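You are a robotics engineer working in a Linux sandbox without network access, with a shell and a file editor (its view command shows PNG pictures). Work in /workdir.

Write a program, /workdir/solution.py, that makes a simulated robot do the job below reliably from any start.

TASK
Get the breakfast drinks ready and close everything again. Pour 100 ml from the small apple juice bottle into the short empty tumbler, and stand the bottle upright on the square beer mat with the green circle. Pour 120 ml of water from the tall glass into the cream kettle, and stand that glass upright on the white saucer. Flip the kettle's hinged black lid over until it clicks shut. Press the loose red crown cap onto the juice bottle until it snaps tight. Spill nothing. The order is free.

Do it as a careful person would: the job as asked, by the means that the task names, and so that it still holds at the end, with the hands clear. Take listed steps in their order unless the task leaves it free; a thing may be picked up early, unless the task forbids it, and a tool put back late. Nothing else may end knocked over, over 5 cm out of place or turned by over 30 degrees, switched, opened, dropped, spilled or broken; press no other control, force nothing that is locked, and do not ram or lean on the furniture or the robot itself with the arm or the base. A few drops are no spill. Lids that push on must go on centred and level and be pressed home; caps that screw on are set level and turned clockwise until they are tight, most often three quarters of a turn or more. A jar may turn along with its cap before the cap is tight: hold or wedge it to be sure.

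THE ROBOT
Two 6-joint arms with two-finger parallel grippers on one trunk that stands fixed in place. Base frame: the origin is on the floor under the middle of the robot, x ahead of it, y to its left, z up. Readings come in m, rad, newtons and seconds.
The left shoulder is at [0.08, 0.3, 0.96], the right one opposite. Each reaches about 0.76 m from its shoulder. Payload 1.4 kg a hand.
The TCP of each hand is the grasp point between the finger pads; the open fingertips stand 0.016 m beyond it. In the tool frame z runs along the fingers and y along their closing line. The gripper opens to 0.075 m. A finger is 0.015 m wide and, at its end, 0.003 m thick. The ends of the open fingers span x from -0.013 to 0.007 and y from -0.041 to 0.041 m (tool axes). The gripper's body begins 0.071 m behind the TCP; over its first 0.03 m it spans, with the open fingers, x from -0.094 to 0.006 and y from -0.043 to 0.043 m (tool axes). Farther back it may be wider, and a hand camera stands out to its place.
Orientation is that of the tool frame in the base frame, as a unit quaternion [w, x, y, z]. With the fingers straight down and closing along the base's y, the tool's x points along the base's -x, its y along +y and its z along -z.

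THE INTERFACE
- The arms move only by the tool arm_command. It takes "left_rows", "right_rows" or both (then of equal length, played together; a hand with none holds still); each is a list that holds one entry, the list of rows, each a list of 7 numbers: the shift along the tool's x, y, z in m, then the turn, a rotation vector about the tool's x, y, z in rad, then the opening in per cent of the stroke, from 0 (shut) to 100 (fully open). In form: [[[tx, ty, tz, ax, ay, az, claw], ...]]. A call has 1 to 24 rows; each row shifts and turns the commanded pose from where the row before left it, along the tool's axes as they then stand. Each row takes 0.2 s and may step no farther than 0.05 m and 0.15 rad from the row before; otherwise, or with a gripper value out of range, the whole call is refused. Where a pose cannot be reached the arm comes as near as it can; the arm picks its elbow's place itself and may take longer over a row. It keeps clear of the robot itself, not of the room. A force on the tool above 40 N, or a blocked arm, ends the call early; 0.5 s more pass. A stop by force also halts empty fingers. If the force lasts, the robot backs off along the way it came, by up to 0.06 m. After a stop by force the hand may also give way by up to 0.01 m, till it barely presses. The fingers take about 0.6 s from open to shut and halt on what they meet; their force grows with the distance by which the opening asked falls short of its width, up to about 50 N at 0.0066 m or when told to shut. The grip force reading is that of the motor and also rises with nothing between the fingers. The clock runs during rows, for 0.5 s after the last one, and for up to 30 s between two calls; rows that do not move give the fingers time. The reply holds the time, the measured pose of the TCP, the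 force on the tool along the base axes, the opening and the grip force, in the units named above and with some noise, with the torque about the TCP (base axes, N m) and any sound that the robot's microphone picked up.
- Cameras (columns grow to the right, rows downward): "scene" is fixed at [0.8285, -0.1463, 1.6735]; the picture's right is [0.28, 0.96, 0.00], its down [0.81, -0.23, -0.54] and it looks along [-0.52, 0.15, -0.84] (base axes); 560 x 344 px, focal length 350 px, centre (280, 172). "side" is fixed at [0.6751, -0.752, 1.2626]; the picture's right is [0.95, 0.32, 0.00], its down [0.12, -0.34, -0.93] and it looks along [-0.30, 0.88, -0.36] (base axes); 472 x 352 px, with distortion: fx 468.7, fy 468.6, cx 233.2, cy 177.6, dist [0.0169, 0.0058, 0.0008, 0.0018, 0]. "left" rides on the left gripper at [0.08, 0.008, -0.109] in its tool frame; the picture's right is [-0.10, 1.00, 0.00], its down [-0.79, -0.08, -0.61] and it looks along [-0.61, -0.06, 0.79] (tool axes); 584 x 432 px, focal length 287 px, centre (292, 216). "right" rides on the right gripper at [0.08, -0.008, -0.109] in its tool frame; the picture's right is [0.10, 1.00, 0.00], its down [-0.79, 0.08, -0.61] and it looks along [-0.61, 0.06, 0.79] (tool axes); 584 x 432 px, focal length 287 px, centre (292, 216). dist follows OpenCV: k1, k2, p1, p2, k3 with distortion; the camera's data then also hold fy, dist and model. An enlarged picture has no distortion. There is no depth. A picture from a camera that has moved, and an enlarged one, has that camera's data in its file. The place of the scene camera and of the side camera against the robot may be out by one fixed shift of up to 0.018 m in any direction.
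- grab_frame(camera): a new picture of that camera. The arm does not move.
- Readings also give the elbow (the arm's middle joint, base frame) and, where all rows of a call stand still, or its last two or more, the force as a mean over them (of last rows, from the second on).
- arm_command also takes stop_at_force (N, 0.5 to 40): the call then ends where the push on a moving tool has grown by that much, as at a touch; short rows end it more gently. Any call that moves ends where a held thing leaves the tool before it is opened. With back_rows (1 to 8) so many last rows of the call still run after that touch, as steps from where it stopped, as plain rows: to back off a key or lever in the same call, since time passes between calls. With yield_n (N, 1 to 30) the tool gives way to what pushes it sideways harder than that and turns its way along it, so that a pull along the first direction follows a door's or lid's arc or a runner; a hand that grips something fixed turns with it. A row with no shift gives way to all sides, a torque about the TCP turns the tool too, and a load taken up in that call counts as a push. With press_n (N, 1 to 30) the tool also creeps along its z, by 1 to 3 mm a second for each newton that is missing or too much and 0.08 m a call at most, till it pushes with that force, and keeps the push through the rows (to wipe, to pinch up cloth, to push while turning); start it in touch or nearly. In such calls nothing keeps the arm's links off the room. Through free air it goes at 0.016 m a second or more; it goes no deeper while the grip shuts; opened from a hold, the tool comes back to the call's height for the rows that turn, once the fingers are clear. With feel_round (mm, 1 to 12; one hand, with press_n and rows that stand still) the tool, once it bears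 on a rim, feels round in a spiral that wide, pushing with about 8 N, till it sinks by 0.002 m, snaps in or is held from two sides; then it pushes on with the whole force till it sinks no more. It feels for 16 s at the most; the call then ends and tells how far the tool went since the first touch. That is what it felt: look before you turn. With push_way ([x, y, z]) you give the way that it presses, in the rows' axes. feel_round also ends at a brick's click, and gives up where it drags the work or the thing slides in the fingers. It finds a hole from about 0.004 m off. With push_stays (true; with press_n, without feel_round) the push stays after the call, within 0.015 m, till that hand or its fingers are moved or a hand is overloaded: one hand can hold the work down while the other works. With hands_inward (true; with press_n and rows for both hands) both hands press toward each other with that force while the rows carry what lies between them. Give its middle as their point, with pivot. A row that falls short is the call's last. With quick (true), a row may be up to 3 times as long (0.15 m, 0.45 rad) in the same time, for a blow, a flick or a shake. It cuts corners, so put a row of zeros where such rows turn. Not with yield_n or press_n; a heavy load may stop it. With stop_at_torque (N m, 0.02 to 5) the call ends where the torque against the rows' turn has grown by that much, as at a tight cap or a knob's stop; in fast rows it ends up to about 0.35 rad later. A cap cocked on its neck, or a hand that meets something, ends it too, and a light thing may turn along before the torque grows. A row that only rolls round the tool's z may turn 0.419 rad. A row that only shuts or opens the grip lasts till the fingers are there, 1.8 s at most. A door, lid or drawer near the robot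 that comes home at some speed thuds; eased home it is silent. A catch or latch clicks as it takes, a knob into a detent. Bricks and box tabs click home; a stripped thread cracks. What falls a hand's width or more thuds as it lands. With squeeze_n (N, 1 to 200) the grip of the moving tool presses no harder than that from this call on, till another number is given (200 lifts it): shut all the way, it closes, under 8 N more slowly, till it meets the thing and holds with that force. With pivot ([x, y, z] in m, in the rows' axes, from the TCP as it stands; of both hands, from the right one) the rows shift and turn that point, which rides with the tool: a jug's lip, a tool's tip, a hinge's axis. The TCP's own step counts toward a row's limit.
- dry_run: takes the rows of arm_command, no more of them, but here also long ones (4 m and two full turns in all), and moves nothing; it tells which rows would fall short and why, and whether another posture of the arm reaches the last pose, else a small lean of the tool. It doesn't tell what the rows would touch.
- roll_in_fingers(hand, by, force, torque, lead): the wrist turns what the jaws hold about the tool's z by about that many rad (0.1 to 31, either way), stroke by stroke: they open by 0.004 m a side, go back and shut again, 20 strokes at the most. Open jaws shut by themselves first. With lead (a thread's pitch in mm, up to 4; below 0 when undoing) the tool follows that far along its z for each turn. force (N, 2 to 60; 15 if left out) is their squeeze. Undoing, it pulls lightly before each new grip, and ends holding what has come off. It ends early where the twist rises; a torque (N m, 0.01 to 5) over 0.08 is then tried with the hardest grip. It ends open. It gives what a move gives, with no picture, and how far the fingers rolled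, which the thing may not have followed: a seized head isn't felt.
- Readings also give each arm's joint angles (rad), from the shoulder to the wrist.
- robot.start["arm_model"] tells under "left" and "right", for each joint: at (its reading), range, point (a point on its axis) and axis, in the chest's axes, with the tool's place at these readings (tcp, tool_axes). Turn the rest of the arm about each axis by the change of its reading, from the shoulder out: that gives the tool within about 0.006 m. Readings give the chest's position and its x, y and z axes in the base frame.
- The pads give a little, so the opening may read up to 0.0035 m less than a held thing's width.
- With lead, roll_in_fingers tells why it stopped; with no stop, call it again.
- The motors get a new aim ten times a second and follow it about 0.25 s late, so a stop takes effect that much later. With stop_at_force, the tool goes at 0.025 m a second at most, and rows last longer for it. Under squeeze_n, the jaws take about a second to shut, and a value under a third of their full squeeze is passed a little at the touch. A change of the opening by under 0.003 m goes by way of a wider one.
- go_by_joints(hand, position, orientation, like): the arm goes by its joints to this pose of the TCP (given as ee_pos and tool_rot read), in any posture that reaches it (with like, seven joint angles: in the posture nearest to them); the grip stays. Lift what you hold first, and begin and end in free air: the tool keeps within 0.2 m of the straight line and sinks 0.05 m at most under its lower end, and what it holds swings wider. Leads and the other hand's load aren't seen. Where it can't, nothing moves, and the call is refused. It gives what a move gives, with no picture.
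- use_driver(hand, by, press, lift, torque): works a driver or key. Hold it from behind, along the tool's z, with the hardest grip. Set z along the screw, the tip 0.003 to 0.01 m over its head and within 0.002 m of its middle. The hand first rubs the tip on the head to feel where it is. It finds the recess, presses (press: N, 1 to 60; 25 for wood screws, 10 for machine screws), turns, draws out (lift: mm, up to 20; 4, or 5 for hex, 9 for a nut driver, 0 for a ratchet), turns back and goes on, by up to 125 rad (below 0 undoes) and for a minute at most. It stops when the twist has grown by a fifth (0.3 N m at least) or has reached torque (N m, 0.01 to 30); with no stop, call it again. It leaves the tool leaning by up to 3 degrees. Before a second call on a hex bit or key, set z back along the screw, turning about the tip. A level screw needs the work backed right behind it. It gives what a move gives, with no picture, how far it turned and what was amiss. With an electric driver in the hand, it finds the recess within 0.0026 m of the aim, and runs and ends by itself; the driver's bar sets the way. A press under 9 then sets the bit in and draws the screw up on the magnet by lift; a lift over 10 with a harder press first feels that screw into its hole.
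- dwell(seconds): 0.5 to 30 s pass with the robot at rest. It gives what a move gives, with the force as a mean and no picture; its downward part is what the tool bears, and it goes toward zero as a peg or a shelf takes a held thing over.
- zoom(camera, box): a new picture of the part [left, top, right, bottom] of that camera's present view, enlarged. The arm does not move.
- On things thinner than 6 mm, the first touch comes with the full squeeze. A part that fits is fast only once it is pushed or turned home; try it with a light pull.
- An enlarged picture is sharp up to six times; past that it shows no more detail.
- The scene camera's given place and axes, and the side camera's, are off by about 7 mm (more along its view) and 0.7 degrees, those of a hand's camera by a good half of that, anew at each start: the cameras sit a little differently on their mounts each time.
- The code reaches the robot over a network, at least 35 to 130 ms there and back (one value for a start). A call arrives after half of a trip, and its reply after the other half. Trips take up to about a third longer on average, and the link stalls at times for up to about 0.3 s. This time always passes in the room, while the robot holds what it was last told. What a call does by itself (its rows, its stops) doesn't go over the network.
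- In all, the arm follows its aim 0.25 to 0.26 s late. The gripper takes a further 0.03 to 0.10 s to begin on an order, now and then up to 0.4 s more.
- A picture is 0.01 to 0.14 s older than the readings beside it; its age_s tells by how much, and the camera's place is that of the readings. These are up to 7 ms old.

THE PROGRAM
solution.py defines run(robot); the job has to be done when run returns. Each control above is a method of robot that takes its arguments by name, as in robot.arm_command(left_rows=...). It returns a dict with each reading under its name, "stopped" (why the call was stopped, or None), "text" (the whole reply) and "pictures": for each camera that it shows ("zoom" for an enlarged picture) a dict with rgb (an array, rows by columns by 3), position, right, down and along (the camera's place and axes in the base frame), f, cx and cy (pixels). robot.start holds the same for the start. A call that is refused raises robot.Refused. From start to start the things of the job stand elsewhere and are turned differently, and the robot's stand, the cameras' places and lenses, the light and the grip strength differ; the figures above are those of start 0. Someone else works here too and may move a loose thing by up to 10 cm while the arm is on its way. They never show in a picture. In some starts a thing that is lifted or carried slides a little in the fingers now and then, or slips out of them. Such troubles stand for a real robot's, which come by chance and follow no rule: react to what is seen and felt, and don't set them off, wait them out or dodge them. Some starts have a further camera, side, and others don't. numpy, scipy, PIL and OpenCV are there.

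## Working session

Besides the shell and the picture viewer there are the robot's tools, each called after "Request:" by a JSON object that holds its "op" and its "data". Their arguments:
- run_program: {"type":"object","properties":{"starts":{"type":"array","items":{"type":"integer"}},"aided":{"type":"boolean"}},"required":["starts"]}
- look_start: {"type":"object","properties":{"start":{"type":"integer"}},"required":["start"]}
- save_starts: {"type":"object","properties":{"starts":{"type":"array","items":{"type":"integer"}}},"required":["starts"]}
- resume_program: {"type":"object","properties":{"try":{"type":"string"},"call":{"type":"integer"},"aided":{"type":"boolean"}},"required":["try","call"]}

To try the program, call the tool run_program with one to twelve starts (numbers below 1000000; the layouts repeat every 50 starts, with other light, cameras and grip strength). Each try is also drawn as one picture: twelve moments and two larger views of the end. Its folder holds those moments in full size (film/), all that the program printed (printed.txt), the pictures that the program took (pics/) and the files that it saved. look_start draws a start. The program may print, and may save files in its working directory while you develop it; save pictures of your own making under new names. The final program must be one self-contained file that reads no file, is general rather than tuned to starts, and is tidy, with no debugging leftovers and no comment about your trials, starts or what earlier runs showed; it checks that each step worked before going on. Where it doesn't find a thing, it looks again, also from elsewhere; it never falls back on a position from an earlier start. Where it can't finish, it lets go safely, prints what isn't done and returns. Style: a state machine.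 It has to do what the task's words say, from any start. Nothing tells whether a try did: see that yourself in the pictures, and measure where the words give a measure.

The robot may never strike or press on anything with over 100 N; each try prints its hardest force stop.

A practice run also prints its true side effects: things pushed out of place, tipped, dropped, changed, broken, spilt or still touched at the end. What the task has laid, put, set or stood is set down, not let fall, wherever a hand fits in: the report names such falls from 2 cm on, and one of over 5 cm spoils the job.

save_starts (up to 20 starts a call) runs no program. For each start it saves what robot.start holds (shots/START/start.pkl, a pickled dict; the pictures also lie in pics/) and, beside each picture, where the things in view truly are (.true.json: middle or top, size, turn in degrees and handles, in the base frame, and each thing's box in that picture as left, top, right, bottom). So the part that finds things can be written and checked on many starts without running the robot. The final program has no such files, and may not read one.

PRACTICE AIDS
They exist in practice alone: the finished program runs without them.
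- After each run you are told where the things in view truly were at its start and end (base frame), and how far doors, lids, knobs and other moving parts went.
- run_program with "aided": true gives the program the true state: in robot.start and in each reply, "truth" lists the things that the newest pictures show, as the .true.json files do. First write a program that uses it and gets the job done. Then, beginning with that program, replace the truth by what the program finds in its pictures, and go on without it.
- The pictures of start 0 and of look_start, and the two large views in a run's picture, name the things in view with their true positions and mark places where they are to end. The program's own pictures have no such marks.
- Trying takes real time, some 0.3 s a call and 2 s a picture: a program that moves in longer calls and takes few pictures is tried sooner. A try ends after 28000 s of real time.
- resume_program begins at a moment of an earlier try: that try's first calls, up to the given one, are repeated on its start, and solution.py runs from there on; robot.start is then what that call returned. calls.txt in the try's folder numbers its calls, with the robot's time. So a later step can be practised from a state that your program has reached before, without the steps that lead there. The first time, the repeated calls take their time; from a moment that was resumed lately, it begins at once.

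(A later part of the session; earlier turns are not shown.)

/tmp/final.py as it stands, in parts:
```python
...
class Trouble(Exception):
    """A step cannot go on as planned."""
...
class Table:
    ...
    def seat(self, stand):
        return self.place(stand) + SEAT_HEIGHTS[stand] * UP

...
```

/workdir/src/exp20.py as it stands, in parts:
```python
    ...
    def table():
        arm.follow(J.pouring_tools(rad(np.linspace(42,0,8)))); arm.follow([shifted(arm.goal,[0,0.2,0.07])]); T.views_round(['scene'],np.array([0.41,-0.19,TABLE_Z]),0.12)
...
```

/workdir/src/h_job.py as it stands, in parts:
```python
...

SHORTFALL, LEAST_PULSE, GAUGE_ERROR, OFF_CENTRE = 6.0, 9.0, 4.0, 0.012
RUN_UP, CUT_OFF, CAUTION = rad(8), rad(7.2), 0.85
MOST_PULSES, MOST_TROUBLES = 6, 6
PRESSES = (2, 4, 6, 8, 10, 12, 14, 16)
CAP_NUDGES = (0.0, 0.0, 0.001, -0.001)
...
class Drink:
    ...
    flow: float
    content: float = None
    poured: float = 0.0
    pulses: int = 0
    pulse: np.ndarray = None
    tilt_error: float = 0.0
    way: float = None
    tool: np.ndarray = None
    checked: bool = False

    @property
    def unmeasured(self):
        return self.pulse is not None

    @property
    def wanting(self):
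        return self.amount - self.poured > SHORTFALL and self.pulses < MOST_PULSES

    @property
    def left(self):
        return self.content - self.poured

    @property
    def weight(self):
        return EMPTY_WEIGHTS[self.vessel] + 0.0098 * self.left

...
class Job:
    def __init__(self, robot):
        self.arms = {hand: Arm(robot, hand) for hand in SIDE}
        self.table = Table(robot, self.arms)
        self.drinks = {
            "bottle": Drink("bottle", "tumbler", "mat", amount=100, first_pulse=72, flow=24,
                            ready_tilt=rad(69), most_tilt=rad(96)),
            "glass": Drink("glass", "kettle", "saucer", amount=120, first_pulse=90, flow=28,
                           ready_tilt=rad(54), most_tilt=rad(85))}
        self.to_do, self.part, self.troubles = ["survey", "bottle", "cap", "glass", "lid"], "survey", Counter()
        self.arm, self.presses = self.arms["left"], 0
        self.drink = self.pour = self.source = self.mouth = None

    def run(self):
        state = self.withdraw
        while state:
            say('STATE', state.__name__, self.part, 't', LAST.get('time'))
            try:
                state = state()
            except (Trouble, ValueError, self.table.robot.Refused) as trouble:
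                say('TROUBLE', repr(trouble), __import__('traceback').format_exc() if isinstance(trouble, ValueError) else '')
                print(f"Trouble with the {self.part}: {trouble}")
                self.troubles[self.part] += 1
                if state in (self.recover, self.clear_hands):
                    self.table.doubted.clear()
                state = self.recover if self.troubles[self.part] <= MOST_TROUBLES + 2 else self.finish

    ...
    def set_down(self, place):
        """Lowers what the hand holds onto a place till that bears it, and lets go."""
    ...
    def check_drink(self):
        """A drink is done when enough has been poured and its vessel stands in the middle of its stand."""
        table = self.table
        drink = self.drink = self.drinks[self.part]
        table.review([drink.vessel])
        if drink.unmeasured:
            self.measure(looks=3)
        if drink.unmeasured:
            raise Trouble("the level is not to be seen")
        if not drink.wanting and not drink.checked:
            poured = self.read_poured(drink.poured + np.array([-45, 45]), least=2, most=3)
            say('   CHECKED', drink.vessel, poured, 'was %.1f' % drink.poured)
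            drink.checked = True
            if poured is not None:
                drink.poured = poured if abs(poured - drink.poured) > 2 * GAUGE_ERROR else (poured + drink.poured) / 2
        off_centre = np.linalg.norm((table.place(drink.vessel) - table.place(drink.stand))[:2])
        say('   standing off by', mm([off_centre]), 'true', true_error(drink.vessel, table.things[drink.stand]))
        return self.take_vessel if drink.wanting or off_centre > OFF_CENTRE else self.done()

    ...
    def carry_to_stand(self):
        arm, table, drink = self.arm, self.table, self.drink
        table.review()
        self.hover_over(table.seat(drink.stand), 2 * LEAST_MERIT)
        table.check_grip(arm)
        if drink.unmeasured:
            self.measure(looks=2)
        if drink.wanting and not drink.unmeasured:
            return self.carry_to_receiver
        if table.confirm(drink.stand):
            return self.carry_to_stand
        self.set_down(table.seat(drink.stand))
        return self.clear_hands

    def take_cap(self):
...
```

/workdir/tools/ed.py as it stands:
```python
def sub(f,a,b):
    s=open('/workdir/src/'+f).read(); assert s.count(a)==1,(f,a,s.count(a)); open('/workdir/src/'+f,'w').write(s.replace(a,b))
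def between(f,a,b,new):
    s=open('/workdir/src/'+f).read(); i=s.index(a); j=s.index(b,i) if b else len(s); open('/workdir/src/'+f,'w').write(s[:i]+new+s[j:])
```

View /workdir/view/m.png

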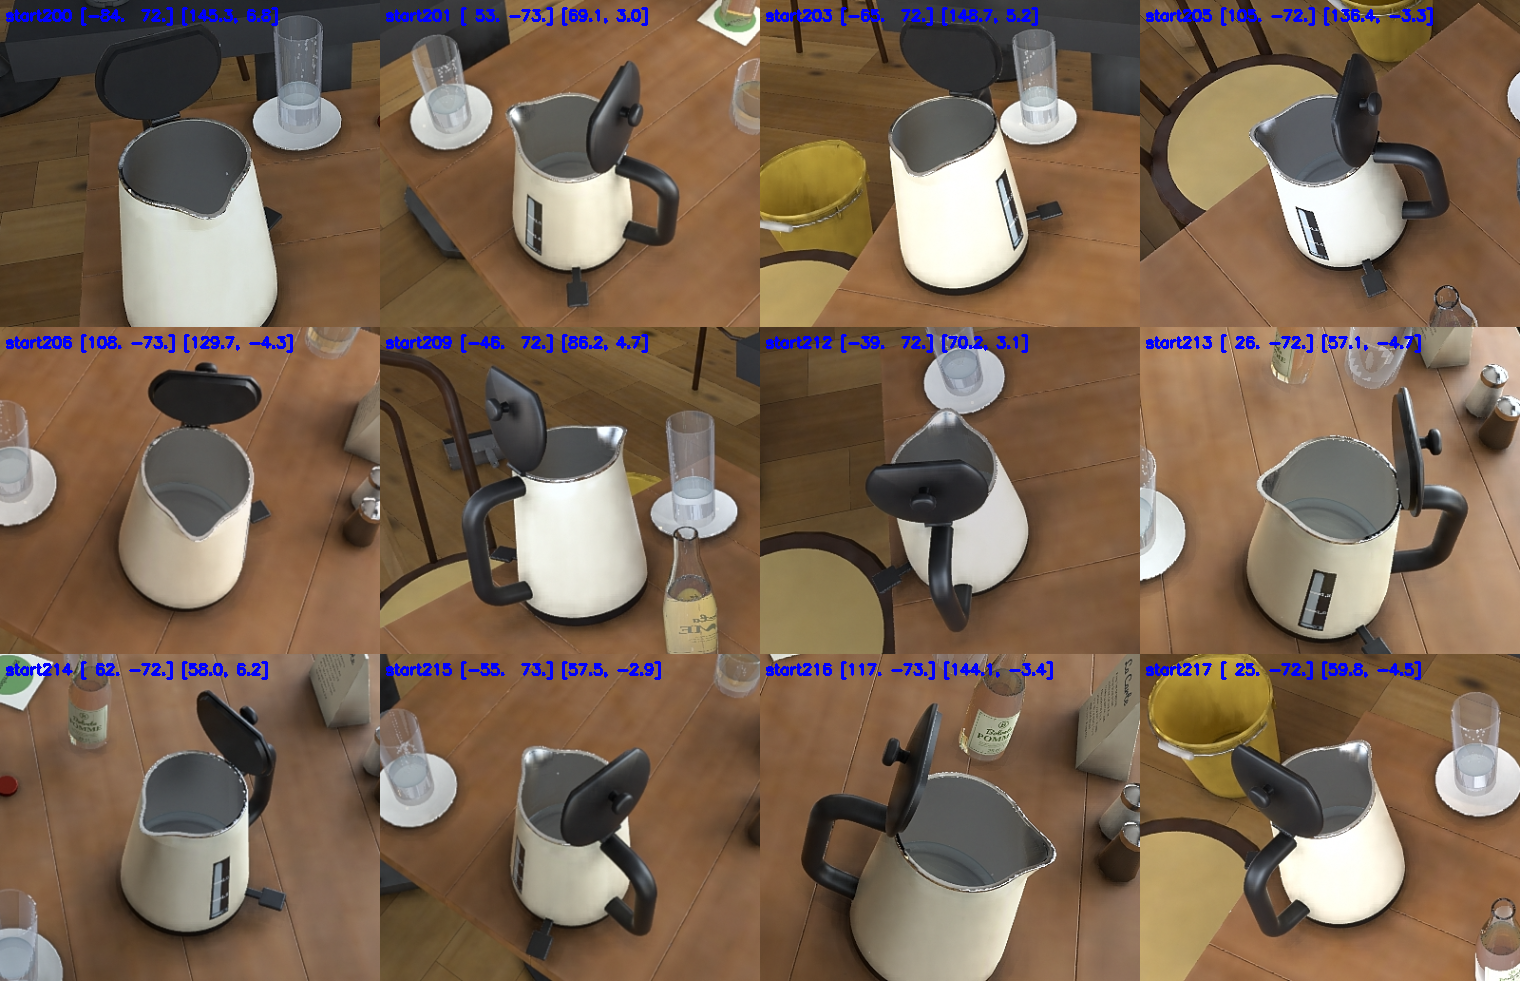

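```bash
cd /workdir && for s in 061_start78 062_start205 062_start216 061_start83 061_start68 061_start57 061_start52 062_start200 062_start213 062_start217; do echo $s; grep "locate glass\|locate bottle\|standing off" runs/$s/out.txt | tail -6 | cut -c1-130; done; sed -n '/def outline/,/^def /p' src/e_views.py
```

```text
061_start78
[345]       locate bottle  ['scene'] reach 0.035 moved [-1.4, 8.6, 0.0] q 0.60 seen 1.00 err None
[346]       locate glass  ['scene'] reach 0.035 moved [-5.6, 5.0, 0.0] q 0.71 seen 1.00 err None
[346]    standing off by [2.1] true None
[349]       locate bottle  ['scene'] reach 0.035 moved [-1.4, 8.6, 0.0] q 0.60 seen 1.00 err None
[350]       locate glass  ['scene'] reach 0.035 moved [-5.6, 5.0, 0.0] q 0.71 seen 1.00 err None
[350]    standing off by [8.4] true None
062_start205
[353]       locate glass  ['scene'] reach 0.035 moved [-3.8, 4.0, 0.0] q 0.74 seen 1.00 err None
[354]       locate bottle  ['scene'] reach 0.035 moved [0.6, 0.6, 0.0] q 0.52 seen 0.98 err None
[354]    standing off by [3.1] true None
[357]       locate glass  ['scene'] reach 0.035 moved [-3.8, 4.0, 0.0] q 0.75 seen 1.00 err None
[358]       locate bottle  ['scene'] reach 0.035 moved [0.6, 0.6, 0.0] q 0.52 seen 0.98 err None
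[358]    standing off by [1.3] true None
062_start216
[323]       locate glass  ['scene'] reach 0.035 moved [-3.4, 4.0, 0.0] q 0.50 seen 1.00 err None
[324]       locate bottle  ['scene'] reach 0.035 moved [-2.6, 3.2, 0.0] q 0.53 seen 1.00 err None
[324]    standing off by [10.0] true None
[327]       locate glass  ['scene'] reach 0.035 moved [-3.4, 4.0, 0.0] q 0.51 seen 1.00 err None
[328]       locate bottle  ['scene'] reach 0.035 moved [-2.6, 3.2, 0.0] q 0.53 seen 1.00 err None
[328]    standing off by [2.9] true None
061_start83
[268]       locate bottle  ['scene'] reach 0.035 moved [-2.6, 4.6, 0.0] q 0.57 seen 1.00 err None
[269]       locate glass  ['scene'] reach 0.035 moved [-3.6, 5.0, 0.0] q 0.72 seen 1.00 err None
[269]    standing off by [2.4] true None
[272]       locate bottle  ['scene'] reach 0.035 moved [-2.6, 4.6, 0.0] q 0.57 seen 1.00 err None
[273]       locate glass  ['scene'] reach 0.035 moved [-3.6, 5.0, 0.0] q 0.72 seen 1.00 err None
[273]    standing off by [1.3] true None
061_start68
[297]       locate glass  ['scene'] reach 0.035 moved [1.2, -5.8, 0.0] q 0.73 seen 1.00 err None
[298]       locate bottle  ['scene'] reach 0.035 moved [-5.0, 0.0, 0.0] q 0.51 seen 0.98 err None
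[298]    standing off by [1.6] true None
[301]       locate glass  ['scene'] reach 0.035 moved [1.2, -5.8, 0.0] q 0.73 seen 1.00 err None
[302]       locate bottle  ['scene'] reach 0.035 moved [-5.0, 0.0, 0.0] q 0.51 seen 0.98 err None
[302]    standing off by [0.3] true None
061_start57
[339]       locate bottle  ['scene'] reach 0.035 moved [-7.0, -0.8, 0.0] q 0.58 seen 1.00 err None
[340]       locate glass  ['scene'] reach 0.035 moved [-7.6, -6.8, 0.0] q 0.74 seen 1.00 err None
[340]    standing off by [1.5] true None
[343]       locate bottle  ['scene'] reach 0.035 moved [-7.0, -0.8, 0.0] q 0.58 seen 1.00 err None
[344]       locate glass  ['scene'] reach 0.035 moved [-7.6, -6.8, 0.0] q 0.75 seen 1.00 err None
[344]    standing off by [3.1] true None
061_start52
[316]       locate bottle  ['scene'] reach 0.035 moved [-1.4, -2.8, 0.0] q 0.55 seen 1.00 err None
[317]       locate glass  ['scene'] reach 0.035 moved [-2.6, 3.2, 0.0] q 0.73 seen 1.00 err None
[317]    standing off by [3.7] true None
[320]       locate bottle  ['scene'] reach 0.035 moved [-1.4, -2.8, 0.0] q 0.55 seen 1.00 err None
[321]       locate glass  ['scene'] reach 0.035 moved [-2.6, 3.2, 0.0] q 0.73 seen 1.00 err None
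[321]    standing off by [4.2] true None
062_start200
[277]       locate glass  ['scene'] reach 0.035 moved [-3.4, 2.6, 0.0] q 0.79 seen 1.00 err None
[278]       locate bottle  ['scene'] reach 0.035 moved [-6.4, 0.6, 0.0] q 0.62 seen 1.00 err None
[278]    standing off by [2.2] true None
[281]       locate glass  ['scene'] reach 0.035 moved [-3.4, 2.6, 0.0] q 0.79 seen 1.00 err None
[282]       locate bottle  ['scene'] reach 0.035 moved [-6.8, 0.6, 0.0] q 0.63 seen 1.00 err None
[282]    standing off by [2.1] true None
062_start213
[324]       locate glass  ['scene'] reach 0.035 moved [-5.0, 2.4, 0.0] q 0.75 seen 1.00 err None
[325]       locate bottle  ['scene'] reach 0.035 moved [0.0, 3.0, 0.0] q 0.56 seen 1.00 err None
[325]    standing off by [3.7] true None
[328]       locate glass  ['scene'] reach 0.035 moved [-5.0, 2.4, 0.0] q 0.75 seen 1.00 err None
[329]       locate bottle  ['scene'] reach 0.035 moved [0.0, 3.6, 0.0] q 0.56 seen 1.00 err None
[329]    standing off by [4.3] true None
062_start217
[326]       locate glass  ['scene'] reach 0.035 moved [-2.2, -2.0, 0.0] q 0.74 seen 1.00 err None
[327]       locate bottle  ['scene'] reach 0.035 moved [-1.4, -1.4, 0.0] q 0.55 seen 1.00 err None
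[327]    standing off by [4.0] true None
[330]       locate glass  ['scene'] reach 0.035 moved [-2.8, -2.0, 0.0] q 0.73 seen 1.00 err None
[331]       locate bottle  ['scene'] reach 0.035 moved [-1.4, -1.4, 0.0] q 0.55 seen 1.00 err None
[331]    standing off by [2.6] true None
def outline(name, frames, eye, count):
    """Points, tangents and weights of the edges that a thing shows to an eye, for each of its poses."""
    eye = seen_from(frames, eye)
    facing, away = bearing(eye), np.hypot(eye[..., 0], eye[..., 1])
    turns = facing + (np.arange(count) + 0.5) * 2 * np.pi / count
    if name == "cap":
        parts = [circle(CAP_RADIUS, (np.cos(turns - facing) < 0)[..., None] * (CAP_HEIGHT - 0.001), turns)]
    elif name in DISCS:
        parts = [circle(*DISCS[name], turns)]
    else:
        vessel = VESSELS[name]
        heights = (np.arange(count // 2) + 0.5) * vessel.height / (count // 2)
        radii = vessel.outer_radius(heights)
        slopes = (vessel.outer_radius(heights + 0.003) - vessel.outer_radius(heights - 0.003)) / 0.006
        cosine = (radii - slopes * (heights - eye[..., 2])) / away
        parts = []
        for side in (-1, 1):
            outward = heading(facing + side * np.arccos(np.clip(cosine, -1, 1)))
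            parts.append((radii[:, None] * outward + heights[:, None] * UP, slopes[:, None] * outward + UP,
                          (np.abs(cosine) < 1) * 1.0))
        foot = facing + np.linspace(-1.2, 1.2, count // 3)
        parts += [circle(vessel.mouth - 0.001, vessel.height, turns), circle(*vessel.outer[1, ::-1], foot)]
    return joined(frames, parts)


def fittings(lid_angle, frames, eye, count):
```

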